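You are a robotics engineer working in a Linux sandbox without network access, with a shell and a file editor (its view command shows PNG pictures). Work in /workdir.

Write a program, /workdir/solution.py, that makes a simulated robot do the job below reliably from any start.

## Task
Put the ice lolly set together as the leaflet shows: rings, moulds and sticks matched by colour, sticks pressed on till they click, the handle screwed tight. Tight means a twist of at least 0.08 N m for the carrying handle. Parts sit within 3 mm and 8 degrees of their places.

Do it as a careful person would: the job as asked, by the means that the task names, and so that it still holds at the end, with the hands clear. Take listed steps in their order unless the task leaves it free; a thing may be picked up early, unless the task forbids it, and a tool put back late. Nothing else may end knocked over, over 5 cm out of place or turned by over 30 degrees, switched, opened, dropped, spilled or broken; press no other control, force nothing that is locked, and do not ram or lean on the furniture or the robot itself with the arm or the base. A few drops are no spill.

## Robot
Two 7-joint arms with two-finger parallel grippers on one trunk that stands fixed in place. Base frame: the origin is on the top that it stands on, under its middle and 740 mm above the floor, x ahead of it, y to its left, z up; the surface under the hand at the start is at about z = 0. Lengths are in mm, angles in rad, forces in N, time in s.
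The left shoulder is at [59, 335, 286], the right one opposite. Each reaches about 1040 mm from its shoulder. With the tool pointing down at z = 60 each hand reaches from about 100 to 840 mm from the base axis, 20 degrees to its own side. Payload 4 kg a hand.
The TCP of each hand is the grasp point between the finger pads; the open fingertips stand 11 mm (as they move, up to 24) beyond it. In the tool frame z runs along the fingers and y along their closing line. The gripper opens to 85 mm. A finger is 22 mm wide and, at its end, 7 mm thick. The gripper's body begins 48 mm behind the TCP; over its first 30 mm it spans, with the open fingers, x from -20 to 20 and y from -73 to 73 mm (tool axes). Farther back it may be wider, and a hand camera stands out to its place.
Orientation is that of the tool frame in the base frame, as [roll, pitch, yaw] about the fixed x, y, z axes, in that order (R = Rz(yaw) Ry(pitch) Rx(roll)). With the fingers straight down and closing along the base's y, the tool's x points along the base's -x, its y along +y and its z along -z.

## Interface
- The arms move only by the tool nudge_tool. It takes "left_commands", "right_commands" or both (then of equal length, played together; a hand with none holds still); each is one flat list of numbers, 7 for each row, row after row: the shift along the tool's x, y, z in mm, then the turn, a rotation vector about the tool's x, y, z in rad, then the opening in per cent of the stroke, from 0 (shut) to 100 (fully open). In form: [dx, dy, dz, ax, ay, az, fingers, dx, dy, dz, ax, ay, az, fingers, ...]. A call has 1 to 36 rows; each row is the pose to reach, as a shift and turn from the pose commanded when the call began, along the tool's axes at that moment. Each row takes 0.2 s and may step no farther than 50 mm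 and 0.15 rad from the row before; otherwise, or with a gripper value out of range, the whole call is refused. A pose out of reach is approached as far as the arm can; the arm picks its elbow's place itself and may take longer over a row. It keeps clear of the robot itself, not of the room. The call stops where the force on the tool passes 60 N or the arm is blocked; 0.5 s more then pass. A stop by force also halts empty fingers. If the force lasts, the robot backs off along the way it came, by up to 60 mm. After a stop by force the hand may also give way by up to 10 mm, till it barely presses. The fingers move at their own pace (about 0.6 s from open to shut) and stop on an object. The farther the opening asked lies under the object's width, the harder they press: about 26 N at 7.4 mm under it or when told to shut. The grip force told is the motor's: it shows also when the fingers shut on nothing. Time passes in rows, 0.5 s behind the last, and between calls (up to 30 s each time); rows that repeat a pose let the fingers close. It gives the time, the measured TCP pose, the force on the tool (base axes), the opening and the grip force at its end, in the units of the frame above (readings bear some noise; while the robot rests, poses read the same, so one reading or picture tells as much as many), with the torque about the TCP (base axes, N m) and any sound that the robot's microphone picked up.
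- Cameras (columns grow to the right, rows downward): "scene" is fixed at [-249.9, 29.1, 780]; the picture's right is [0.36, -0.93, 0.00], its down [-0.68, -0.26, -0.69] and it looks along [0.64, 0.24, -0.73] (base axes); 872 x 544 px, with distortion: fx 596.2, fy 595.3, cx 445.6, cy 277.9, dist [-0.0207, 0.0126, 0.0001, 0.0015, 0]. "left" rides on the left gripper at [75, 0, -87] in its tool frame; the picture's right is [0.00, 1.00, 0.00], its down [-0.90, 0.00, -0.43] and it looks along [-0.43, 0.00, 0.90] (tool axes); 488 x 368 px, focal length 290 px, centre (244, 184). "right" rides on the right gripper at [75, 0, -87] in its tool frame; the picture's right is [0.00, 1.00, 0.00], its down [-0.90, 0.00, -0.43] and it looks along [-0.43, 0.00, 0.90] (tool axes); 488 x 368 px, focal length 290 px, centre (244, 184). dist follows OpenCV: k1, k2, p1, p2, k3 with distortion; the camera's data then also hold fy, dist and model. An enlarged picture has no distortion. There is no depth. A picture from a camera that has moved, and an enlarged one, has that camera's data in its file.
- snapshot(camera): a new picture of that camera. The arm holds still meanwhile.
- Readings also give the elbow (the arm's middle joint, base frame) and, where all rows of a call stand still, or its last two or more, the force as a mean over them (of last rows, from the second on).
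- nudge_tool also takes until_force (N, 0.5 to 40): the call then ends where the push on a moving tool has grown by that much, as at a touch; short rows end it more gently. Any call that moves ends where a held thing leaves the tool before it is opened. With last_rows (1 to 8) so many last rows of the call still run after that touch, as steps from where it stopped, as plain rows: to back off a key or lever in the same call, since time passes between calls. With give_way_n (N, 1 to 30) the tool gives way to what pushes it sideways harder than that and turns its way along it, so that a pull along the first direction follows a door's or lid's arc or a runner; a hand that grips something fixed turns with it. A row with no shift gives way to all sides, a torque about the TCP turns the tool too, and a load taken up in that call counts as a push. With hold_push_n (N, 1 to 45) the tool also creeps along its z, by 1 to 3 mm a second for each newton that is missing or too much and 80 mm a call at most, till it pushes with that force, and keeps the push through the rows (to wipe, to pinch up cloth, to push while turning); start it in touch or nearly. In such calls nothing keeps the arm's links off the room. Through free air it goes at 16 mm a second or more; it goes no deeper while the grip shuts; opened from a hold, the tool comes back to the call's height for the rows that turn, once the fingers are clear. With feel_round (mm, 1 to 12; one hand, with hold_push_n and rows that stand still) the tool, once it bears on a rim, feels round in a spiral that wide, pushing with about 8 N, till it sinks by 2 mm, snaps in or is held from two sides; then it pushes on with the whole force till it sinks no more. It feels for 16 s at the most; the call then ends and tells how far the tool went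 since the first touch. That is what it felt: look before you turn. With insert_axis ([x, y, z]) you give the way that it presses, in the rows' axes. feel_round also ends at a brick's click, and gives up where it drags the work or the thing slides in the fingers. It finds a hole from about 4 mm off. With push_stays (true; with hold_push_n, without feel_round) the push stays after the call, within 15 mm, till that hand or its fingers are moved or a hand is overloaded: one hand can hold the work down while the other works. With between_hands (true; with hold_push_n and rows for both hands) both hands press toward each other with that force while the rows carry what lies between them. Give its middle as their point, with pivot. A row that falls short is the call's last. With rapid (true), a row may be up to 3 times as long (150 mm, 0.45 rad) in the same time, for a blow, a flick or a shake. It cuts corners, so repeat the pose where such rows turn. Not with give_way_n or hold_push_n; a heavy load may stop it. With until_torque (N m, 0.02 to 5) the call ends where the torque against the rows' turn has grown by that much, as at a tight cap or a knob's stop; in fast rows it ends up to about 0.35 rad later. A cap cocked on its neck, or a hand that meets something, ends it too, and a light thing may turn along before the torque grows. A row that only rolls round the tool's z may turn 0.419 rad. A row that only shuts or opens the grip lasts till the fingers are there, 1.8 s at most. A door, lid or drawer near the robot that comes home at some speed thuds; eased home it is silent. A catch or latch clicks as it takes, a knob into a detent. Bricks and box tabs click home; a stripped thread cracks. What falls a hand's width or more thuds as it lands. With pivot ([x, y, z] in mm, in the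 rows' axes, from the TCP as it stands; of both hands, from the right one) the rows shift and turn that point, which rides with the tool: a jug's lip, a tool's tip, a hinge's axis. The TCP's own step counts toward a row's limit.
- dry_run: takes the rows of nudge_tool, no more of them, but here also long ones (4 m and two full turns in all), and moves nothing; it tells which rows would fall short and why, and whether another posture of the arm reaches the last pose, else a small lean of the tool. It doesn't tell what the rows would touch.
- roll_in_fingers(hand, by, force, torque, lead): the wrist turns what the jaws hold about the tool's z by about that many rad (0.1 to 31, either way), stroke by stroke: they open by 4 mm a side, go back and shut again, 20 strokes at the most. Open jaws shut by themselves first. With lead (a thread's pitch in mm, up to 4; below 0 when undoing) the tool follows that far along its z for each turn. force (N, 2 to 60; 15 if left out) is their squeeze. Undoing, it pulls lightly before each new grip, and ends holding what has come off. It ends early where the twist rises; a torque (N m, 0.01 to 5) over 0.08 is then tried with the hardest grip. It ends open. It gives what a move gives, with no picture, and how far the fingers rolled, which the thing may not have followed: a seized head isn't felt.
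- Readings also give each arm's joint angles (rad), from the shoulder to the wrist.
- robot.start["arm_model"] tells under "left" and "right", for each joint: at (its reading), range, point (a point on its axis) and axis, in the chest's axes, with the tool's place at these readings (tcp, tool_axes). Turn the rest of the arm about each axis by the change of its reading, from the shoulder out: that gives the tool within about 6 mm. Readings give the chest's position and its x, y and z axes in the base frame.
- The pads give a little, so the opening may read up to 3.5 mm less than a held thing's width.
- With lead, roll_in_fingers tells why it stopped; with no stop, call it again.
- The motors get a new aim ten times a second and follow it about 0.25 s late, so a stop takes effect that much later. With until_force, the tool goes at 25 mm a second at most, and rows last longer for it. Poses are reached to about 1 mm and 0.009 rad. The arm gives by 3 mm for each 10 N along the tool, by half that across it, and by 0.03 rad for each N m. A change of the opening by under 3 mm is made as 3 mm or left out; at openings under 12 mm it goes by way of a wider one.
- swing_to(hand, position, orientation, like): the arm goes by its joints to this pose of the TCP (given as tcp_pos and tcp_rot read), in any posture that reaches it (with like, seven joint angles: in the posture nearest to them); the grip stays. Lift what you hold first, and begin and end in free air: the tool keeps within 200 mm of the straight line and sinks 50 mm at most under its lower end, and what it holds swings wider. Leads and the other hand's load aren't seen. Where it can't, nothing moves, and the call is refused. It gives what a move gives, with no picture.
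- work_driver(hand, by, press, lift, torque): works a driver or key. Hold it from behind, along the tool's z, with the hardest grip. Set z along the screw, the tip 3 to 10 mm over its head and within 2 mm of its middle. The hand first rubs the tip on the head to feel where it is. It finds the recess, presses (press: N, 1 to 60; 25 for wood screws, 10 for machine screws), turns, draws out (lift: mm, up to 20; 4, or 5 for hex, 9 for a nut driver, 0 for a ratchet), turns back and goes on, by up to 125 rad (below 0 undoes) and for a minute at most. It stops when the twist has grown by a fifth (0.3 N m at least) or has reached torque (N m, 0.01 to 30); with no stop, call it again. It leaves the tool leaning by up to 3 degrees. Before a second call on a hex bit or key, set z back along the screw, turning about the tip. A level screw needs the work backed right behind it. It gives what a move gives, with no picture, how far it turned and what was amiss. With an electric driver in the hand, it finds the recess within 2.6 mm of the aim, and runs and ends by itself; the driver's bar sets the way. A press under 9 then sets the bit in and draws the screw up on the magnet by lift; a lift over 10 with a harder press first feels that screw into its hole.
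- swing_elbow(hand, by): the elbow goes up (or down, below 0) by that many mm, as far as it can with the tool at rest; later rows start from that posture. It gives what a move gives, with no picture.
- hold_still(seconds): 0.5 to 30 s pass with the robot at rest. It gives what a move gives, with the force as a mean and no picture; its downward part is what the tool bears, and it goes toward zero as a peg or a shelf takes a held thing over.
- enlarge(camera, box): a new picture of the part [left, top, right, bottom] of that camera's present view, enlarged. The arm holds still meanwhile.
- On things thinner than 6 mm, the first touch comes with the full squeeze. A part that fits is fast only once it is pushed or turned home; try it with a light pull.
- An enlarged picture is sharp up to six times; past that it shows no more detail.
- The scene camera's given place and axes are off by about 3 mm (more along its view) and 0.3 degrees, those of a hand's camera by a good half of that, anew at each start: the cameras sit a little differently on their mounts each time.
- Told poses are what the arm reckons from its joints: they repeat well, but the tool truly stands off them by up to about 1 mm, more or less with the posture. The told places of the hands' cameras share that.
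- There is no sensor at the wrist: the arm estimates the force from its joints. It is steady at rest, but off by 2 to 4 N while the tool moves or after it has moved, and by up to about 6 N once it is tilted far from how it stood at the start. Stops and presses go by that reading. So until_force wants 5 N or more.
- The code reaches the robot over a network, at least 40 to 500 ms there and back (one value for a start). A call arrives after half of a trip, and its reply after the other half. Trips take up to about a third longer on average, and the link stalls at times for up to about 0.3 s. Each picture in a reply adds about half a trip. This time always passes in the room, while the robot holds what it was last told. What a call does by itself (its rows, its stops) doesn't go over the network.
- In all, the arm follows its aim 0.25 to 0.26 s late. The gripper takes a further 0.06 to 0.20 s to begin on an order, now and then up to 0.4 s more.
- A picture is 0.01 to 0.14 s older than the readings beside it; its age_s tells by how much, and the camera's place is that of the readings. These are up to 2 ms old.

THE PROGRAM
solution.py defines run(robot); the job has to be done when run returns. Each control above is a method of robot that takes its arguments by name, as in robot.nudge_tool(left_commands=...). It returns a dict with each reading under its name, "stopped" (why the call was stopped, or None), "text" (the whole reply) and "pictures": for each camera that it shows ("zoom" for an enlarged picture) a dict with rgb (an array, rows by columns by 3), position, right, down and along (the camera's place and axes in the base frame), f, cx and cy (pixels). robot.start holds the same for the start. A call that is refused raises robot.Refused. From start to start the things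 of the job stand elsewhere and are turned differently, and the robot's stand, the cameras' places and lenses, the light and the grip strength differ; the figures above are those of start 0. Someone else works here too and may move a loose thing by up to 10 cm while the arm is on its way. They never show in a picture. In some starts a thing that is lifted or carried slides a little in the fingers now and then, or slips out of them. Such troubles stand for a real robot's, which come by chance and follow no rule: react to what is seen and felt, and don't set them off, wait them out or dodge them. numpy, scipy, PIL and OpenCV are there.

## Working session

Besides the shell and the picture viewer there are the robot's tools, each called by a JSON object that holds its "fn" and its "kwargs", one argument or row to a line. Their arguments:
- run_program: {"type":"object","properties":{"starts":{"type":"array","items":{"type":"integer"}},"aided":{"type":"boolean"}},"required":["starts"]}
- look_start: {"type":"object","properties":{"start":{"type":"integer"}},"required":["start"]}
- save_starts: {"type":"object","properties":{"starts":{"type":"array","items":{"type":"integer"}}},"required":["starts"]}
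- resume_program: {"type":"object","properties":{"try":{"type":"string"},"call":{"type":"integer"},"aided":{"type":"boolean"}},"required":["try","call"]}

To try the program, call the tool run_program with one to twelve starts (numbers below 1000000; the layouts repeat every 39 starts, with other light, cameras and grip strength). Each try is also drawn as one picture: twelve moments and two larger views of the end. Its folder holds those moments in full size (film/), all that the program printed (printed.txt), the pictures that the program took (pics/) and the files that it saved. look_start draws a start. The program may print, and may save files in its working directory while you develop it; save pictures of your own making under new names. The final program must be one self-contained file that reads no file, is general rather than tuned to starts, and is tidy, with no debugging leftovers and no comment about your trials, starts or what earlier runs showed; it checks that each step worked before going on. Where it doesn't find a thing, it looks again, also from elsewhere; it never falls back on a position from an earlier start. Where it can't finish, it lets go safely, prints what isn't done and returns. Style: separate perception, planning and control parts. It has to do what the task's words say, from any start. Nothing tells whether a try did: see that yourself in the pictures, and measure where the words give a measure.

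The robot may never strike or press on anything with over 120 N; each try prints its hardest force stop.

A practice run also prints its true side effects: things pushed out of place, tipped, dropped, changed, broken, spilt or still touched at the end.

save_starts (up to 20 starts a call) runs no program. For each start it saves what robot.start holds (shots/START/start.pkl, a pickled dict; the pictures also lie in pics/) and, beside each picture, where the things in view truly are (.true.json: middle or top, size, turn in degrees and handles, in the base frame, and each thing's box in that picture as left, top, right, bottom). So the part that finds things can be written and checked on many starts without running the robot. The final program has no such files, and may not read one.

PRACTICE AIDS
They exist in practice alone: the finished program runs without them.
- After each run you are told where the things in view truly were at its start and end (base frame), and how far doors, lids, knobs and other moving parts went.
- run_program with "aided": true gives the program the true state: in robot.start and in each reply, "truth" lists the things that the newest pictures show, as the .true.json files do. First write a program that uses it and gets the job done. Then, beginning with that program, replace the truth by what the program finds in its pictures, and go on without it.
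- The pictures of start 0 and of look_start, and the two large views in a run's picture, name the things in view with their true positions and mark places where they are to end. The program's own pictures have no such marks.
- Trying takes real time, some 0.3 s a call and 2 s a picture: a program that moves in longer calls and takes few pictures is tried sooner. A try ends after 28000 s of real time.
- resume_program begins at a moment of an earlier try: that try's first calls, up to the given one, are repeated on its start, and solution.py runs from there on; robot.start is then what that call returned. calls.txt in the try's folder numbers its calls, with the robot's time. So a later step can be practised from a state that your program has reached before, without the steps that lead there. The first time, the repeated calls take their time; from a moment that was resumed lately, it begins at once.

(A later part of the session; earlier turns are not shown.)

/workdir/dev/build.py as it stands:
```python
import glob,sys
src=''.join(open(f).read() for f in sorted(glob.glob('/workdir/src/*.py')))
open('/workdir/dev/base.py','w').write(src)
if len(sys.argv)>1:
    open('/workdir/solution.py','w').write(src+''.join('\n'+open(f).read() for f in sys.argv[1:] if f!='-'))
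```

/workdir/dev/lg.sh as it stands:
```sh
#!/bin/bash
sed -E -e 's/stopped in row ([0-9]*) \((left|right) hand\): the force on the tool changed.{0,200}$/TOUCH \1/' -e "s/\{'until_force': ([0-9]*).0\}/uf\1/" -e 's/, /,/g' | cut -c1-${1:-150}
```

```bash
cd /workdir && cat src/30_find.py
```

```text
# ======================================================================================
# Perception: finding things in a set of pictures
# ======================================================================================

SURE = 0.7                        # the support from which on a part isn't looked for any more
SEEN = 0.45                       # the support from which on a close picture is taken to show a thing
GLIMPSED = 0.3                    # the least support of a thing that is taken to be there at all


class Volume:
    """For each cell of the space over the table, the mean of the tints that the pictures show there."""

    USUAL, WIDE = np.array([[(-20, -440, 0), (800, 720, 176)], [(-220, -520, 0), (980, 1040, 176)]], float)
    CELL = 4.0

    def __init__(self, views, fixtures, wide=False):
        self.low, high = self.WIDE if wide else self.USUAL
        self.shape = ((high - self.low) / self.CELL).astype(int)
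        self.values = np.zeros((*self.shape[[2, 1, 0]], len(TINTS)), np.float32)
        blocks = [solid.corners() for solid in solids_of(fixtures) if isinstance(solid, Box)]
        images = [without_white(view, fixtures) for view in views]
        self.seen = np.full(self.values.shape[:3], 0.5, np.float32)
        for layer, (values, seen) in enumerate(zip(self.values, self.seen)):
            for view, image in zip(views, images):
                tints, weight = self.layer(view, image, layer * self.CELL, blocks)
                values += tints * weight[..., None]
                seen += weight
            values /= seen[..., None]

    def layer(self, view, image, z, blocks):
        """A picture's tints laid on the level z, and where it sees that level past the blocks."""
        camera, size = view.camera, tuple(self.shape[:2])
        lens = np.array([[view.focal, 0, view.centre[0]], [0, view.focal, view.centre[1]], [0, 0, 1]])
        warp = lens @ camera.rot.T @ np.column_stack([self.CELL * X, self.CELL * Y, self.low + z * UP - camera.pos])
        tints, weight = (cv2.warpPerspective(source, warp, size, flags=cv2.INTER_LINEAR | cv2.WARP_INVERSE_MAP)
                         for source in (image, view.open))
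        weight *= warp[2, 0] * np.arange(size[0]) + warp[2, 1] * np.arange(size[1])[:, None] + warp[2, 2] > 0
        for corners in blocks:
            above = part_above(corners, z + 1)
            if len(above) and above[:, 2].max() < camera.pos[2] - 20:
                shadow = camera.pos + (above - camera.pos) * (camera.pos[2] - z) / (camera.pos[2] - above[:, 2:])
                cells = np.round((shadow - self.low)[:, :2] / self.CELL).astype(np.int32)
                cv2.fillConvexPoly(weight, cv2.convexHull(cells), 0)
        return tints, weight

    def read(self, points, tints):
        cells = np.clip(((points - self.low) / self.CELL + 0.5).astype(int), 0, self.shape - 1)
        return self.values[cells[..., 2], cells[..., 1], cells[..., 0], tints]

    def places(self, chosen):
        """The places of the cells chosen by a mask that begins at the table."""
        return self.low + self.CELL * np.argwhere(chosen)[:, ::-1]


def without_white(view, fixtures):
    """A picture's tints, less the white of the leaflet and the stand."""
    keep = np.ones(view.open.shape, np.float32)
    for fixture in fixtures:
        if fixture.kind in ("leaflet", "stand"):
            points = fixture.solids[0].outline(view.camera.pos)[0]
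            view.blank(keep, points[view.camera.local(points)[:, 2] > 20])
    return np.dstack([view.tints[..., :-1], view.tints[..., -1] * cv2.erode(keep, np.ones((5, 5)))])


def part_above(corners, z):
    """Points whose hull is the part of a convex body that lies above the level z."""
    high, low = corners[corners[:, 2] > z], corners[corners[:, 2] <= z]
    share = (high[:, None, 2:] - z) / (high[:, None, 2:] - low[:, 2:])
    return np.vstack([high, (high[:, None] + share * (low - high[:, None])).reshape(-1, 3)])


def distinct(things, apart, most):
    kept = []
    for thing in things:
        if all(thing.offset_from(other) > apart for other in kept):
            kept.append(thing)
            if len(kept) == most:
                break
    return kept


def propose_fixture(kind, volume, taken):
    """Likely places of a fixture: where its outline has its tints just inside, and not just outside."""
    probes = []
    for solid in FIXTURES[kind]:
        if solid.tint:
            points, normals = solid.outline(1e4 * UP)
            step = 1.0 if solid.tint in COLOURS else 0.3 if "board" in kind else 0.6
            probes += [(point - 3 * normal, point + 5 * normal, TINTS.index(solid.tint), step)
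                       for point, normal in zip(points, normals) if point[2] < 150]
    inside, outside, tints, steps = map(np.array, zip(*probes[::len(probes) // 70]))
    border, (width, height) = 60, volume.shape[:2]
    layer = cache(lambda z, tint: np.pad(volume.values[z, ..., tint], border, "edge"))
    best, yaws = np.zeros((2, height, width), np.float32)
    for yaw in np.arange(0, 2 * np.pi, np.radians(2 if kind == "leaflet" else 3)):
        cells = np.round(np.array([inside, outside]) @ turn(UP, yaw).T / volume.CELL).astype(int) + (border, border, 0)
        score = np.zeros_like(best)
        for (x, y, z), (u, v, _), tint, step in zip(*cells, tints, steps):
            rise = layer(z, tint)[y:y + height, x:x + width] - layer(z, tint)[v:v + height, u:u + width]
            score += np.clip(rise / np.float32(step), -0.3, 1)
        yaws[score > best] = yaw
        best = np.maximum(best, score)
    peaks = np.argwhere(best == ndimage.maximum_filter(best, 7))
    peaks = sorted(peaks, key=lambda peak: -best[tuple(peak)])[:60]
    things = [Thing(kind, "pale", flat_pose(*(volume.low[:2] + volume.CELL * np.array([x, y])), yaws[y, x]),
                    best[y, x] / len(tints)) for y, x in peaks]
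    return [thing for thing in things if gaps(taken, thing.pose.apply(inside * 0.85 + UP)).min() > 0][:4]


@cache
def part_template(kind):
    """Points about a part's middle, for each of its slices: five within it, then one on either side."""
    profile = PROFILES[kind]
    heights = np.array([*np.linspace(4, profile.length - 4, 9), *([54, 55, 56] if kind == "stick" else [])])
    radii = profile.radius_at(heights)[:, None, None]
    within, beside = np.array([0 * X, X, -X, Y, -Y]) * (radii - 4), np.array([Y, -Y]) * (radii + 6)
    return np.concatenate([within, beside], 1) + (heights[:, None, None] - profile.length / 2) * UP


def best_of_each_region(states, scores, count):
    regions = np.round(states[:, :2] / 40) @ (1000, 1)
    order = np.lexsort((-scores, regions))
    chosen = order[np.arange(len(order)) - np.searchsorted(regions[order], regions[order]) < count]
    chosen = chosen[np.argsort(-scores[chosen])[:1500]]
    return states[chosen], scores[chosen]


def propose_parts(kind, colour, volume, fixtures, solids, rng):
    """Likely poses of parts of one kind and colour: first those in the fixtures' sockets, then the loose ones.

    Random poses (middle and axis) walk uphill, towards having the tint within them and not beside them."""
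    template, half = part_template(kind), PROFILES[kind].length / 2
    places = volume.places(volume.values[..., TINTS.index(colour)] > 0.4)
    places = places[(gaps(solids, places, far=9) > (8 if colour == "pale" else 2)) & (places[:, 2] < 130)]
    if not len(places):
        return []

    def score(states):
        points = axial_pose(states[:, :3], states[:, 3:]).apply(template.reshape(-1, 3))
        tints = volume.read(points, TINTS.index(colour)).reshape(len(states), -1, 7)
        return (tints[..., :5].mean(-1) - (1.0 if colour == "pale" else 0.5) * tints[..., 5:].max(-1)).mean(-1)

    count = 80000 if colour == "pale" else 16000
    states = np.hstack([rng.choice(places, count) + rng.normal(0, 4, (count, 3)), unit(rng.normal(size=(count, 3)))])
    states, scores = best_of_each_region(states, np.concatenate([*map(score, np.split(states, 16))]), 25)
    for step in np.geomspace(5, 0.7, 50):
        tried = states + step * np.array([1, 1, 1, 0.04, 0.04, 0.04]) * rng.standard_normal(states.shape)
        tried_scores = score(tried)
        better = tried_scores > scores
        states[better], scores[better] = tried[better], tried_scores[better]
    states, scores = best_of_each_region(states, scores, 8)
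    upright = np.array([(*(foot + half * UP), *UP) for fixture in fixtures for foot in sockets(kind, fixture)])
    best = [*(upright[(score(upright) > 0.2) | (kind == "handle")] if len(upright) else []), *states[scores > 0.25 * scores[0]]]
    return distinct((Thing(kind, colour, axial_pose(state[:3] - half * unit(state[3:]), state[3:]))
                     for state in best), 18, 50)


def fixture_choices(kind, views, volume, taken):
    """The places of a fixture that the pictures bear out, each with its merit."""
    guesses = propose_fixture(kind, volume, taken)
    fits = [(guess, *fit([guess], views, taken, reaches=(10, 7, 4, 2.5))) for guess in guesses
            if guess.support > 0.55 * guesses[0].support]
    return {thing: guess.support + thing.support for guess, thing in fits if thing.support > GLIMPSED}


def find_fixtures(views, eyes):
    """The fixtures that the pictures show, by kind.

    The stand comes first and sets the cameras' mounts right; the boards look much alike and are chosen as a pair."""
    found = {}
    for kinds in (["stand"], ["leaflet"], ["stick board", "mould board"]):
        volume, taken = Volume(views, list(found.values())), solids_of(found.values())
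        merits = [fixture_choices(kind, views, volume, taken) for kind in kinds]
        choices = [things for things in itertools.product(*merits)
                   if all(norm(a.pose.pos - b.pose.pos) > 150 for a, b in itertools.combinations(things, 2))]
        for thing in max(choices, key=lambda things: sum(map(dict.get, merits, things)), default=()):
            found[thing.kind], = fit([thing], views, taken, reaches=(4, 2.5), eyes=eyes if thing.kind == "stand" else ())
    return found


def rivals(a, b):
    """Whether two parts claim the same room; a stick may stand in a mould, and a part on the stand."""
    if {a.kind, b.kind} == {"mould", "stick"}:
        mould, stick = (a, b) if a.kind == "mould" else (b, a)
        if mould.axis @ stick.axis > 0.9 and norm(stick.at(53) - mould.at(mould.length)) < 14:
            return False
    return a.offset_from(b) < 12 or any((gaps(one.solids, other.skin(), far=1) < -1.5).mean() > 0.06
                                        for one, other in ((a, b), (b, a)))


def pick_out(candidates):
    """The best borne-out parts, no more than the set has of each, and no two in the same room."""
    parts = []
    for part in sorted(candidates, key=lambda part: -part.support):
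        wanted = sum(other.name == part.name for other in parts) < COUNTS[part.kind]
        if wanted and part.support > GLIMPSED and not any(rivals(part, other) for other in parts):
            parts.append(part)
    return parts


def sunk(part, fixtures, solids):
    """How deep a part that stands in no socket reaches into the solids."""
    return 0.0 if holder_of(part, fixtures) else -gaps(solids, part.skin(), far=1).min()


def afloat(part, fixtures):
    """Whether a part hangs in the air, higher than it could lie on another."""
    return not holder_of(part, fixtures) and gaps([TABLE, *solids_of(fixtures)], part.skin()).min() > 25


def teetering(part, props):
    """Whether a part is at a slant at which it can't rest, with none of these solids near enough to prop it."""
    return 0.45 < abs(part.axis[2]) < 0.97 and gaps(props, part.skin()).min() > 12


def brought_down(part, views, fixtures, solids):
    """A part that seems to hover, as one seen from afar may, is put on what is under it if the pictures allow."""
    drop = gaps(solids, part.skin()).min()
    if drop < 4 or holder_of(part, fixtures):
        return part
    lower, = fit([part.placed(part.pose.shifted(-drop * UP))], views, solids, (9, 6, 4, 2.5), CLOSE_UP_LYING)
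    return lower if lower.support > part.support - 0.1 else part


def settled(part, fixtures, solids):
    """The part, moved a little up or down till it just bears on what is under it."""
    if holder := holder_of(part, fixtures):
        socket = min(sockets(part.kind, holder), key=lambda socket: norm(socket - part.pose.pos))
        if holder.kind != "stand":
            return part.placed(part.pose.shifted((socket - part.pose.pos) * UP))
        return part if part.kind == "handle" else part.placed(axial_pose(socket))
    lifts = np.arange(-4, 4.1, 0.5)
    free = gaps(solids, part.skin() + lifts[:, None, None] * UP, far=2).min(-1) > -0.3
    return part.placed(part.pose.shifted(lifts[free.argmax()] * UP)) if free[-1] and not free[0] else part


def flipped(part):
    """The part turned end for end; a stick's disc stays where it is."""
    return part.placed(axial_pose(part.at(111 if part.kind == "stick" else part.length), -part.axis))


def toppled_handles(stand):
    """Poses of a handle that leans across the stand, knob between two sticks; against its white, no tint shows them."""
    frames = [stand.pose @ Pose(np.zeros(3), turn(UP, angle)) for angle in np.radians(range(30, 360, 60))]
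    feet = np.array([(-38, 0, 17), (-25, 22, 17), (-25, -22, 17), (-8, 30, 17), (-8, -30, 17)], float)
    return [Thing("handle", "pale", frame @ axial_pose(foot, (48, 0, 107) - foot)) for frame in frames for foot in feet]


def doubt(part, ghosts):
    """How much more support a part needs for being where ones like it have been sought in vain."""
    return min(0.2 * sum(ghost.name == part.name and ghost.offset_from(part) < 20 for ghost in ghosts), SURE - GLIMPSED)


def find_parts(views, volume, fixtures, solids, certain, likely, ghosts):
    """The parts, besides the certain ones, that the pictures show among these fixtures and other solids."""
    solids, rng = [*solids, *solids_of(fixtures)], np.random.default_rng(0)
    stand = next(fixture for fixture in fixtures if fixture.kind == "stand")

    def credible(parts):
        """Those that can be there, with their support less the doubt; an empty mould looks much like a full one."""
        return [replace(part, support=part.support - doubt(part, ghosts)) for part in parts
                if sunk(part, fixtures, solids) < 4.5
                and (part.support > SURE or part.kind != "stick" or not holder_of(part, [stand]))]

    certain = [replace(part, support=1.0) for part in certain]
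    candidates = [*certain, *(part for part in fit(likely, views, solids + solids_of(certain))
                              if part.support > SURE - 0.15 + doubt(part, ghosts))]
    for colour, kind in [*itertools.product(COLOURS[::-1], ("mould", "stick")), ("pale", "handle")]:
        tries = 12
        for guess in propose_parts(kind, colour, volume, fixtures, solids, rng):
            sure = [part for part in pick_out(candidates) if part.support > SURE]
            if not tries or sum(part.name == guess.name for part in sure) == COUNTS[kind]:
                break
            if sunk(guess, fixtures, solids) > 13 or afloat(guess, fixtures) or any(rivals(guess, part) for part in sure):
                continue
            tries -= 1
            fitted = fit([guess], views, solids + solids_of(sure), reaches=(9, 6, 4, 2.5))
            if fitted[0].support > GLIMPSED and not holder_of(fitted[0], fixtures):
                fitted += fit([flipped(fitted[0])], views, solids + solids_of(sure), reaches=(9, 6, 4, 2.5))
            candidates += credible(fitted)
    others = [part for part in pick_out(candidates) if part.kind != "handle"]
    if not any(part.kind == "handle" and part.support > SURE for part in candidates):
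        for guess in toppled_handles(stand):
            candidates += credible(fit([guess], views, solids + solids_of(others), reaches=(9, 6, 4, 2.5)))
    props = solids_of([*fixtures, *others])
    candidates = [part for part in candidates if part.kind != "handle" or part.support > SURE or not teetering(part, props)]
    return [part for part in pick_out(candidates) if part not in certain]


def find_wall(volume, leaflet):
    """The wall behind the leaflet: it begins at the line where the table's wood gives way to a paler tint."""
    along, across = np.arange(-800, 800, 8.0)[:, None], np.arange(90, 320, 4.0)[:, None, None]
    best, wall = -np.inf, None
    for skew in np.radians(np.arange(-20, 21)):
        frame = leaflet.pose @ Pose(np.zeros(3), turn(UP, skew))
        pale = volume.read(frame.apply(along * X + across * Y), TINTS.index("pale")).mean(-1)
        steps = pale[4:] - pale[:-4]
        if steps.max() > best:
            best, start = steps.max(), across[steps.argmax()].item()
            wall = Box.spanning((-1500, start, 0), (1500, start + 300, 1500), frame, None)
    return wall


def find_bare_table(volume):
    """Places on a coarse grid where there is nothing but the table's wood for 90 mm round."""
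    bare = (np.abs(volume.values[0]).sum(-1) < 0.3) & (volume.seen[0] > 1)
    roomy = ndimage.distance_transform_edt(np.pad(bare, 1))[1:-1, 1:-1] * volume.CELL > 90
    grid = np.zeros_like(roomy)
    grid[::5, ::5] = True
    return volume.places((roomy & grid)[None])


def find_clutter(volume, solids):
    """Balls round the broad patches of colour on the table that are none of these solids."""
    patches = ndimage.binary_opening(volume.values[0, ..., :len(COLOURS)].max(-1) > 0.7, iterations=4)
    places = volume.places(patches[None])[::10]
    places = places[gaps(solids, places, far=60) > 50]
    return [Balls(places + 15 * UP, np.full(len(places), 35.0))] if len(places) else []
```

```bash
cd /workdir && cat dev/probes.py dev/sm.sh dev/t54.py dev/dump.py; ls runs | tail -40; export OMP_NUM_THREADS=1 OPENBLAS_NUM_THREADS=1; python3 dev/build.py
```

```text
import sys,re,glob,numpy as np
sys.path.insert(0,'/workdir/dev'); import rp
from scipy.spatial.transform import Rotation as R
np.set_printoptions(suppress=True,linewidth=200,precision=1)
kind=sys.argv[1]; uf={'handle':(7,),'mould':(9,),'stick':(20,28)}[kind]
for run in sys.argv[2:]:
    try: L=open(f'/workdir/runs/{run}/log.txt').read().split('\n')
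    except FileNotFoundError: continue
    C=None; cur=[]; plan=''
    def flush(ok):
        global cur,C
        if cur:
            C=C or rp.load(run); n=cur[0][0]; kw=C[n][1]; h='left' if 'left_commands' in kw else 'right'
            rot=R.from_euler('xyz',C[n][2][h+'_tcp_rot']).as_matrix(); y=rot[:,1]; x=np.cross(y,[0,0,-1.])
            P=np.array([C[n-1][2][h+'_tcp_pos'] for n,_ in cur]); E=np.array([C[n][2][h+'_tcp_pos'] for n,_ in cur]); k0=1 if kind=='handle' else 0
            if len(P)>k0 and (kind=='handle' or len(P)>1):
                d=P[-1]-P[k0]; e=E[-1]-P[k0]
                print(run[2:],plan,'OK ' if ok else 'BAD',len(cur),f'last probe x{d@x:.1f} y{d@y:.1f} ended x{e@x:.1f} y{e@y:.1f}','errs',[f'{v@x:.1f},{v@y:.1f}' for v in (cur[0][1],cur[-1][1]) if v is not None])
        cur=[]
    he=se=None; on=False
    for l in L:
        if l.startswith('PLAN'): flush(True); on=kind in l.split('[')[0]; m=re.search(r'(left|right) slant\S+ w\d+',l); plan=m and m.group(0)
        if "doesn't go" in l or 'slipped' in l: flush(False)
        if l.startswith(('  held','  stand')) and 'err [' in l:
            v=np.array(l.split('err [')[1].split(']')[0].split(),float)
            if l.startswith('  held'): he=v
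            else: se=v
        m=re.match(r"   #(\d+) .*'until_force': (\d+)}",l)
        if m and on and int(m.group(2)) in uf and not (kind=='stick' and 'hold' in l): cur.append((int(m.group(1)),None if he is None or se is None else se-he))
    flush(True)
#!/bin/bash
# summary of troubles
for r in "$@"; do echo "== $r"; grep -E '^(SURVEY|SHOVE|Trouble|END|Not|The set|[A-Za-z]*Error)' runs/$r/log.txt | sed -e "s/'[a-z ]* 0.00',* *//g" -e 's/ [0-9]*MB//' | dev/lg.sh 130 | uniq -c | sed 's/^ *1 //'; done
import sys,glob; sys.path.insert(0,'dev')
from sets import *
for run in sys.argv[1:]:
    n=bad=0
    for e in entries([run],'held'):
        T=true_held(e)
        if T is None: continue
        rec=e['views'][0]; h=thing(e['thing']); old=thing(e['result']); tool=Pose(*rec['tool'])
        new=check_held(h,view(rec),tool,scene(e).solids()); n+=1
        if max(old.offset_from(T),new.offset_from(T))>4.5:
            print(run,rec['n'],h.name,e['caller'][:6],f'prior {h.offset_from(T):.1f} old {old.offset_from(T):.1f} new {new.offset_from(T):.1f} sup {new.support:.2f}',flush=True)
    print(run,n,'entries')
# replays a run with its own program and dumps the inputs of the close-up fits
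import sys,os,pickle,tempfile,numpy as np
sys.path.insert(0,'/workdir/dev'); import rp
run=sys.argv[1]; C=rp.load(run)
src=open(f'/workdir/runs/{run}/solution.py').read().split('# ---- development hooks')[0]
import types; M=types.ModuleType('M'); sys.modules['M']=M; exec(compile(src,'s','exec'),M.__dict__)
import cv2; cv2.setNumThreads(1)
R=rp.Replay(C); out=[]
def th(t): return (t.kind,t.colour,t.pose.pos,t.pose.rot)
def scene(): 
    s=J.scene; return dict(fixtures=[th(f) for f in s.fixtures.values()],parts=[th(p) for p in s.parts])
look=M.Skills.look
def look2(s,arm):
    v=look(s,arm); v.rec=dict(run=run,n=R.n,hand=arm.hand,tool=(arm.pose.pos,arm.pose.rot),width=arm.width,wood=v.eye.wood,mount=(v.eye.mount.pos,v.eye.mount.rot),pic=C[R.n][2]['pictures'][arm.hand],truth=C[R.n][2].get('truth'),held=arm.held and th(arm.held)); return v
M.Skills.look=look2
ch=M.check_held
def ch2(h,v,tool,ar):
    e=dict(what='held',thing=th(h),views=[v.rec],scene=scene(),caller=sys._getframe(2).f_code.co_name); r=ch(h,v,tool,ar); e['result']=r and th(r); out.append(e); return r
M.check_held=ch2
cp=M.Scene.check_part
def cp2(s,p,vs):
    e=dict(what='part',thing=th(p),views=[v.rec for v in vs],scene=scene(),caller=sys._getframe(1).f_code.co_name); r=cp(s,p,vs); e['result']=r and th(r); out.append(e); return r
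M.Scene.check_part=cp2
cs=M.Scene.check_stand
def cs2(s,vs):
    e=dict(what='stand',thing=th(s.stand),views=[v.rec for v in vs],scene=scene(),caller=sys._getframe(1).f_code.co_name); r=cs(s,vs); e['result']=r and th(s.stand); out.append(e); return r
M.Scene.check_stand=cs2
M.print=lambda *a,**k:None
J=M.Job(R)
try: J.work()
except (rp.Done,AssertionError) as e: print(run,'ended',R.n,len(C),repr(e))
pickle.dump(out,open(f'/workdir/sets/{run}.pkl','wb')); print(run,len(out))
016_start11
017_start11
017_start12
017_start2
017_start5
018_start2
019_start2
020_start2
021_start11
021_start30
021_start5
021_start9
022_start39
022_start43
022_start45
022_start51
022_start55
022_start61
022_start74
022_start75
023_start41
023_start45
023_start48
023_start52
023_start58
023_start61
023_start67
023_start75
024_start58
025_start58
026_start115
026_start48
026_start75
026_start79
026_start81
026_start85
026_start86
026_start88
027_start48
028_start48
```

```bash
cd /workdir && cat src/10_shapes.py | sed -n 130,323p
```

```text
        middle = self.centres.mean(0)
        return middle, (norm(self.centres - middle) + self.radii).max()

    def distance(self, points):
        squares = (points ** 2).sum(0) - 2 * self.centres @ points + (self.centres ** 2).sum(-1)[:, None]
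        return (np.sqrt(np.maximum(squares, 0)) - self.radii[:, None]).min(0)


def gaps(solids, centres, radii=0.0, far=40.0):
    """The gap from each sphere (..., 3) to the nearest solid, capped at far."""
    points = np.ascontiguousarray(centres.reshape(-1, 3).T, np.float32)
    sizes = np.broadcast_to(np.float32(radii), centres.shape[:-1]).ravel()
    gap = np.full(len(sizes), far, np.float32)
    if len(sizes):
        low, high, largest, squares = points.min(1), points.max(1), sizes.max(), (points ** 2).sum(0)
        for solid in solids:
            middle, reach = solid.bounds
            within = reach + far + largest
            if norm(middle - np.clip(middle, low, high)) < within:
                near = slice(None) if reach > 200 else np.flatnonzero(
                    squares - np.float32(2 * middle) @ points < np.float32(within ** 2 - middle @ middle))
                gap[near] = np.minimum(gap[near], solid.distance(points[:, near]) - sizes[near])
    return gap.reshape(centres.shape[:-1])


# ======================================================================================
# The shapes of the set, of the things round it and of the robot
# ======================================================================================

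PROFILES = {
    "mould": Profile((0, 12.7), (1.5, 14.2), (30, 14.2), (62, 17.9), (78, 17.9)),
    "stick": Profile((0, 2.8), (2, 4.25), (49, 4.25), (49, 14.6), (53, 14.6), (53, 20.5), (55.5, 21), (57.5, 20.4),
                     (58, 7.5), (92, 7.5), (95, 4.6)),
    "handle": Profile((0, 10), (16, 10), (34, 7), (105, 7), (111, 15.6), (127, 15.6), (132, 12)),
}
COUNTS = {"mould": 2, "stick": 2, "handle": 1}    # of each colour
STAND_FLOOR, RING_TOP, BOSS_TOP, STUD_TOP = 10.0, 36.0, 30.0, 44.0
RING_COLOURS = ("red", "green", "blue") * 2       # anticlockwise from the stand's own x
RING_FLOORS = 60 * heading(np.arange(6) * np.pi / 3) + STAND_FLOOR * UP
RING = Profile((0, 19), (RING_TOP - STAND_FLOOR, 19))
STICK_SEAT = 25.0                                 # a clicked stick's foot above its mould's foot
THREAD_START, THREAD_PITCH = 35.0, 1.25           # the handle's foot where it meets the thread


def panel(foot, top, width, tint):
    """A card that leans from a foot line to a top line, both along x; its +z face is on the -y side."""
    foot, top = np.array(foot, float), np.array(top, float)
    slope = unit(top - foot)
    frame = Pose(foot, np.column_stack([X, slope, np.cross(X, slope)]))
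    return Box.spanning((-width / 2, 0, -4), (width / 2, norm(top - foot), 0), frame, tint)


# Solids without a tint are kept clear of, but not looked for.
FIXTURES = {
    "stand": [Turned(ORIGIN, Profile((0, 88), (STAND_FLOOR, 88))),
              Turned(ORIGIN, Profile((0, 12), (BOSS_TOP, 10), (BOSS_TOP, 4), (STUD_TOP, 4)), None),
              *(Turned(axial_pose(floor), RING, colour) for floor, colour in zip(RING_FLOORS, RING_COLOURS))],
    "leaflet": [panel((0, -96.5, 1), (0, 58.5, 265), 420, "pale"), panel((0, 92.5, 0), (0, 58.5, 262), 420, None),
                Box.spanning((-205, -75, 0), (205, 85, 25), tint=None)],
    "stick board": [Box.spanning((-100, -115, 0), (100, 115, 8)),
                    *(Box.spanning((x - 17, -100, 8), (x + 17, 100, 60)) for x in (0, -70)),
                    Box.spanning((62, -4, 8), (70, 4, 22), tint=None)],
    "mould board": [Box.spanning((-72, -110, 8), (72, 110, 24)), Box.spanning((-75, -115, 0), (75, 115, 8))],
}
# The holes and pegs that hold a part upright: where its foot stands, and how far it must rise to come free.
SOCKETS = {
    ("mould", "mould board"): (np.array([(x, y, 8) for x in (-36, 36) for y in (-70, 0, 70)], float), 16.0),
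    ("stick", "stick board"): (np.array([(x, y, 11) for x in (-70, 0) for y in (-70, 0, 70)], float), 49.0),
    ("handle", "stick board"): (np.array([(66, 0, 8)], float), 14.0),
    ("mould", "stand"): (RING_FLOORS, RING_TOP - STAND_FLOOR),
    ("stick", "stand"): (RING_FLOORS + STICK_SEAT * UP, 53.0),
    ("handle", "stand"): (np.array([BOSS_TOP * UP]), STUD_TOP - BOSS_TOP),
}


@dataclass(eq=False)
class Thing:
    """A fixture or a part; a part's z runs along it, from its foot."""
    kind: str
    colour: str
    pose: Pose
    support: float = 0.0          # the share of its outline that the pictures bear out
    load: tuple = ()              # parts that move with a fixture, in its frame

    @property
    def name(self):
        return f"{self.colour} {self.kind}" if self.colour in COLOURS else self.kind

    @property
    def length(self):
        return PROFILES[self.kind].length if self.kind in PROFILES else 0.0

    @property
    def axis(self):
        return self.pose.rot[:, 2]

    def at(self, height):
        return self.pose.pos + np.multiply.outer(height, self.axis)

    @property
    def middle(self):
        return self.at(self.length / 2)

    def placed(self, pose):
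        return replace(self, pose=pose)

    def carried(self, by):
        """The thing as it stands when the frame that it is given in has this pose."""
        return self.placed(by @ self.pose)

    def offset_from(self, other):
        """How far apart two estimates of a thing are, at their worst."""
        if self.kind in PROFILES:
            ends = np.array([0, self.length])
            return norm(self.at(ends) - other.at(ends)).max()
        return norm(self.pose.apply(RING_FLOORS) - other.pose.apply(RING_FLOORS)).max()

    @cached_property
    def solids(self):
        if self.kind in PROFILES:
            return [Turned(self.pose, PROFILES[self.kind], self.colour)]
        return [replace(solid, pose=self.pose @ solid.pose) for solid in FIXTURES[self.kind] + solids_of(self.load)]

    def skin(self):
        return self.pose.apply(skin_points(self.kind))


@cache
def skin_points(kind):
    """Points all over a part's surface, in its own frame."""
    profile = PROFILES[kind]
    heights = np.arange(4, profile.length, 8.0)
    rings = [*profile.corners[1:-1], *zip(heights, profile.radius_at(heights))]
    return np.vstack([radius * heading(np.linspace(0, 2 * np.pi, int(radius / 2) + 4, False)) + height * UP
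                      for height, radius in rings])


def sockets(kind, fixture):
    return fixture.pose.apply(SOCKETS.get((kind, fixture.kind), [np.zeros((0, 3))])[0])


def holder_of(part, fixtures):
    """The fixture in whose socket a part stands, or None."""
    for fixture in fixtures:
        leeway = (8, 8, 13 if fixture.kind == "stand" else 22)
        if part.axis[2] > 0.93 and (norm((sockets(part.kind, fixture) - part.pose.pos) / leeway) < 1).any():
            return fixture
    return None


def solids_of(things):
    return [solid for thing in things for solid in thing.solids]


TABLE = Box.spanning((-2000, -2000, -400), (2000, 2000, 0), tint=None)
# The mast between the arms: its foot, bracket and pole.
MAST = [Turned(ORIGIN, Profile((0, 48), (70, 48)), None), Box.spanning((-50, -30, 70), (84, 30, 118), tint=None),
        Box.spanning((-30, -30, 0), (30, 30, 900), axial_pose((10, 0, 100), (-0.18, 0, 1)), None)]
COLUMN = Profile((0, 54), (336, 54))              # an arm's fixed first link

STROKE = 85.0


def fingertip(width):
    """How far the fingertips stand beyond the TCP at this opening."""
    return float(np.interp(width, (0, 17, 38, 60, 85), (24, 23.5, 22, 18.5, 11)))


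def finger_balls(width):
    """Spheres (x, y, z, radius in the tool frame) that fill the finger on the +y side, and its linkage."""
    tip, pad = fingertip(width), width / 2
    knuckle = np.array([pad + 22, tip - 50])
    crank = np.array([np.interp(width, (0, 38, 85), (53, 60, 62)), np.interp(width, (0, 38, 85), (-63, -73, -87))])
    finger = [(x, pad + 3, tip - 3, 3.3) for x in (-7.7, 0, 7.7)]
    finger += [(x, pad + y, tip - 1, 1.2) for x in (-9.8, 9.8) for y in (1.2, 5.3)]
    finger += [(x, pad + 3, tip - z, 3) for x in (-8, 8) for z in (9, 16, 23, 30)]
    finger += [(x, pad + 7, tip - z, 7) for x in (-3, 3) for z in (12, 22, 32)]
    linkage = [(x, pad + 9, tip - 44, 9) for x in (-6, 6)]
    linkage += [(x, *(knuckle + (crank - knuckle) * t), 8.5) for x in (-6, 6) for t in (0, 0.33, 0.67, 1)]
    linkage += [(x, (pad + 7) * (1 - t) + 13 * t, (tip - 44) * (1 - t) - 78 * t, 8) for x in (-12, 12) for t in (0.25, 0.6)]
    return np.array(finger), np.array(linkage)


@cache
def gripper_balls(width):
    """Spheres that fill the gripper, its camera and the wrist, in the tool frame: centres and radii."""
    finger = np.vstack(finger_balls(width))
    rows = [*finger, *finger * (1, -1, 1, 1), (0, 0, -67, 20), (0, -23, -85, 21), (0, 23, -85, 21)]
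    rows += [(*(26 * heading(a)[:2]), -115, 15) for a in np.arange(8) * np.pi / 4]
    rows += [(0, 0, z, 41) for z in (-140, -170, -200, -230)] + [(0, 0, z, 48) for z in (-265, -305)]
    rows += [(-42, 0, -96, 19), (-42, 0, -110, 19), (82, 0, -100, 20), (54, 0, -114, 9)]
    rows += [(62, y, -152, 15) for y in (-33, -11, 11, 33)] + [(42, y, -152, 15) for y in (-33, 33)]
    rows = np.array(rows, float)
    return rows[:, :3], rows[:, 3]
```

```bash
cd /workdir && cat src/20_view.py
```

```text
# ======================================================================================
# Perception: pictures
# ======================================================================================

TINTS = (*COLOURS, "pale")


def chroma(rgb):
    """Two measures that shade hardly changes: red against green, and how bluish a pixel is.

    Wood, card and white plastic differ in the second alone."""
    red, green, blue = cv2.split(np.log(cv2.GaussianBlur(rgb, (0, 0), 0.7) + 6))
    return red - green + 0.47 * (blue - green), blue - green


class Eye:
    """What is learnt about a hand's camera: how it sees the table's wood, and how it sits on its mount."""

    def __init__(self):
        self.wood = None
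        self.mount = ORIGIN

    def balance(self, views):
        measures = np.array([chroma(view.rgb[:len(view.rgb) * 3 // 5]) for view in views])
        self.wood = float(np.median(measures[:, 0])), float(np.percentile(measures[:, 1], 35))


class View:
    """One picture of a hand's camera."""

    def __init__(self, picture, eye, tool, width):
        self.eye, self.rgb = eye, picture["rgb"].astype(np.float32)
        axes = np.column_stack([picture[name] for name in ("right", "down", "along")])
        self.told = Pose(np.array(picture["position"], float), Rotation.from_matrix(axes).as_matrix())
        self.focal, self.centre = picture["f"], np.array([picture["cx"], picture["cy"]]) - 0.5
        self.open = self.beside_fingers(tool, width)

    @property
    def camera(self):
        return self.told @ self.eye.mount

    def project(self, points):
        local = self.camera.local(points)
        return self.centre + self.focal * local[..., :2] / np.maximum(local[..., 2:], 1)

    def beside_fingers(self, tool, width):
        """The pixels that the hand's own fingers don't hide."""
        mask = np.ones(self.rgb.shape[:2], np.float32)
        corners = np.array(list(itertools.product((-1, 1), repeat=3)))
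        for balls in finger_balls(width):
            points = (balls[:, None, :3] + (balls[:, None, 3:] + 0.7) * corners).reshape(-1, 3)
            for side in (1, -1):
                self.blank(mask, tool.apply(points * (1, side, 1)))
        return mask

    def blank(self, mask, points):
        """Sets the mask to 0 where the hull of these points is."""
        if len(points):
            cv2.fillConvexPoly(mask, cv2.convexHull(np.clip(self.project(points), -2e4, 2e4).astype(np.int32)), 0)

    def beside(self, solids, margin=0.0):
        """The pixels that these turned solids don't cover."""
        mask, circle = np.ones_like(self.open), heading(np.arange(24) * np.pi / 12)
        for solid in solids:
            rings = [solid.pose.apply((radius + margin) * circle + height * UP) for height, radius in solid.profile.corners]
            for points in map(np.vstack, zip(rings, rings[1:])):
                self.blank(mask, points[self.camera.local(points)[:, 2] > 20])
        return mask

    @cached_property
    def tints(self):
        """How much each pixel has of each tint. Pale runs from the table's wood, at 0, to white, at 1."""
        ruddy, bluish = (measure - wood for measure, wood in zip(chroma(self.rgb), self.eye.wood))
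        light = np.log(cv2.GaussianBlur(self.rgb[..., 1], (0, 0), 0.7) + 6)
        dark = np.clip(np.median(light[:len(light) * 3 // 5]) - light, 0, 0.8)
        blue = ramp(bluish + 0.3 * dark, 0.44, 0.66) * ramp(ruddy, 0.2, 0.1)      # its flanks mirror the wood
        green = ramp(ruddy, -0.08, -0.32) * ramp(bluish, 0.55, 0.35)
        red = ramp(ruddy, 0.08, 0.3)
        pale = np.clip(bluish / 0.4, -0.2, 1) * np.maximum(1 - blue - green - red, 0)
        return np.dstack([blue, green, red, pale]).astype(np.float32)

    def sample(self, image, points):
        """The image's values at points (N, K, 3); 0 outside it."""
        return cv2.remap(image, self.project(points).astype(np.float32), None, cv2.INTER_LINEAR)

    def covers(self, points):
        return self.sample(self.open, points[None])[0] > 0.99


# ======================================================================================
# Perception: fitting shapes to the edges in pictures
# ======================================================================================

@dataclass
class Edges:
    """Points on a thing's outline, and how far along their normals one picture has the edge."""
    points: np.ndarray
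    normals: np.ndarray
    offsets: np.ndarray
    contrasts: np.ndarray
    pixel: float                  # a pixel's size at the thing


def open_outline(solid, view, others):
    """The part of a solid's outline that is in the picture, isn't hidden and has another tint behind it."""
    eye = view.camera.pos
    points, normals = solid.outline(eye)
    keep = view.covers(points) if len(points) else np.zeros(0, bool)
    points, normals = points[keep], normals[keep]
    starts, sights = (points + 0.9 * normals)[:, None], unit(points - eye)[:, None]
    before = starts - sights * np.geomspace(3, 240, 40)[:, None]
    keep = gaps([other for other in others if other is not solid], before, far=1).min(-1, initial=1) > 0.3
    if isinstance(solid, Turned):
        alike = [other for other in others if other is not solid and other.tint == solid.tint != "pale"]
        keep &= gaps([solid], starts + sights * np.sinh(np.linspace(-2, 2, 51))[:, None] * 25, far=1).min(-1, initial=1) > 0.3
        keep &= gaps(alike, starts + sights * np.arange(-6, 250, 6)[:, None], far=3).min(-1, initial=3) > 1.5
    return points[keep], normals[keep]


def plain_contrast(view, probes, normals, pixel):
    """The steps in brightness, of either sign, that run along an outline; in shade, pale things show by these alone."""
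    along = np.cross(normals, unit(probes[:, 0] - view.camera.pos))[:, None] * 2 * pixel
    light = [np.log(view.sample(view.rgb, probes + side * along) + 10) for side in (-1, 1)]
    first, second = (shade[:, 2:-6] - shade[:, 6:-2] for shade in light)
    return 0.4 * ramp(norm(first + second) - norm(first - second), 0.08, 0.32)


def find_edges(solid, view, others, reach):
    """Looks up to reach mm to either side of the outline for a step from the solid's tint to another."""
    points, normals = open_outline(solid, view, others)
    if len(points) < 3:
        return None
    pixel = np.median(view.camera.local(points)[:, 2]) / view.focal
    step = max(pixel / 2, reach / 16)
    count = int(reach / step) + 2
    offsets = np.arange(-count - 4, count + 5) * step
    probes = points[:, None] + offsets[:, None] * normals[:, None]
    tint, rgb = view.sample(view.tints, probes)[..., TINTS.index(solid.tint)], view.sample(view.rgb, probes)
    contrast = np.clip((tint[:, :-8] - tint[:, 8:]) * (3 if solid.tint == "pale" else 1), 0, 1)
    if solid.tint == "pale":
        contrast = np.maximum(contrast, plain_contrast(view, probes, normals, pixel))
    steepness = norm(rgb[:, 5:-3] - rgb[:, 3:-5])
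    in_view = view.sample(view.open, probes)
    merit = steepness * contrast * (1 - 0.4 * (offsets[4:-4] / offsets[-5]) ** 2) * in_view[:, :-8] * in_view[:, 8:]
    rows, best = np.arange(len(points)), merit[:, 1:-1].argmax(1) + 1
    low, peak, high = (steepness[rows, best + k] for k in (-1, 0, 1))
    shift = np.clip((high - low) / np.maximum(2 * (2 * peak - low - high), 1e-3), -1, 1)
    return Edges(points, normals, offsets[best + 4] + shift * step, contrast[rows, best], pixel)


def twist_rows(edges, about, axes):
    """How each edge point moves along its normal with a shift and a turn about a point, in these axes."""
    return np.hstack([edges.normals @ axes, np.cross(edges.points - about, edges.normals) @ axes])


def twisted(pose, twist, about, axes):
    spin = from_rotvec(axes @ twist[3:])
    return Pose(about + spin @ (pose.pos - about) + axes @ twist[:3], spin @ pose.rot)


# How far a first estimate may be off: shifts and turns, one standard deviation each.
LOOSE = np.array([10, 10, 10, 0.3, 0.3, 0.3])
ON_THE_TABLE = np.array([10, 10, 0.15, 1e-4, 1e-4, 0.1])
CLOSE_UP_FIXTURE = np.array([10, 10, 0.5, 0.002, 0.002, 0.1])
CLOSE_UP_STANDING = np.array([6, 6, 0.7, 0.015, 0.015, 0.015])
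CLOSE_UP_LYING = np.array([6, 6, 1.2, 0.04, 0.04, 0.1])
IN_ITS_SEAT = np.array([0.7, 0.7, 2, 0.005, 0.005, 0.005])
IN_THE_FINGERS = np.array([1, 0.8, 1, 0.015, 0.02, 0.02])         # these two in the tool's axes
SLID_IN_THE_FINGERS = np.array([3, 0.8, 3, 0.015, 0.06, 0.02])
SWELL = 0.3                       # how much fatter or thinner than it is a thing may look
MOUNT = np.array([1.2, 1.2, 1.8, 0.003, 0.003, 0.003])


def fit(things, views, around=(), reaches=(7, 4, 2.5), spread=None, axes=ORIGIN.rot, eyes=()):
    """The things, moved until their outlines lie on the pictures' edges.

    around are the solids that may hide them. The mounts of the eyes named are set right as well."""
    if not things:
        return []
    spreads = [(LOOSE if thing.kind in PROFILES else ON_THE_TABLE) if spread is None else spread for thing in things]
    stiffness = np.concatenate([*spreads, *[MOUNT] * len(eyes), np.full(len(things), SWELL)]) ** -2.0
    moved = np.zeros(len(stiffness))
    for reach in reaches:
        others, found = [*around, *solids_of(things)], []
        for (index, thing), view in itertools.product(enumerate(things), views):
            for edges in filter(None, (find_edges(solid, view, others, reach) for solid in thing.solids if solid.tint)):
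                rows = np.zeros((len(edges.points), len(things) + len(eyes), 6))
                rows[:, index] = twist_rows(edges, thing.middle, axes)
                if view.eye in eyes:
                    rows[:, len(things) + eyes.index(view.eye)] = -twist_rows(edges, view.camera.pos, view.camera.rot)
                found.append((rows.reshape(len(rows), -1), edges.offsets, edges.contrasts,
                              np.full(len(rows), 0.3 + 0.7 * edges.pixel), np.full(len(rows), index)))
        if not found:
            return [replace(thing, support=0.0) for thing in things]
        rows, offsets, contrasts, noise, owners = map(np.concatenate, zip(*found))
        rows = np.hstack([rows, np.eye(len(things))[owners]])
        change, moved[-len(things):] = np.zeros(len(moved)), 0
        for tolerance in np.geomspace(reach / 1.5, reach / 5, 6):
            weights = contrasts / noise ** 2 / (1 + ((offsets - rows @ change) / tolerance) ** 2) ** 2
            change = np.linalg.solve(rows.T @ (rows * weights[:, None]) + np.diag(stiffness),
                                     rows.T @ (weights * offsets) - stiffness * moved)
        moved += change
        borne_out = (np.abs(offsets - rows @ change) < 0.4 + 1.1 * noise) * ramp(contrasts, 0.1, 0.4)
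        twists = change[:-len(things)].reshape(-1, 6)
        things = [replace(thing, pose=twisted(thing.pose, twist, thing.middle, axes),
                          support=borne_out[owners == index].sum() / ((owners == index).sum() + 8))
                  for (index, thing), twist in zip(enumerate(things), twists)]
        for eye, twist in zip(eyes, twists[len(things):]):
            eye.mount = eye.mount @ Pose(twist[:3], from_rotvec(twist[3:]))
    return things
```

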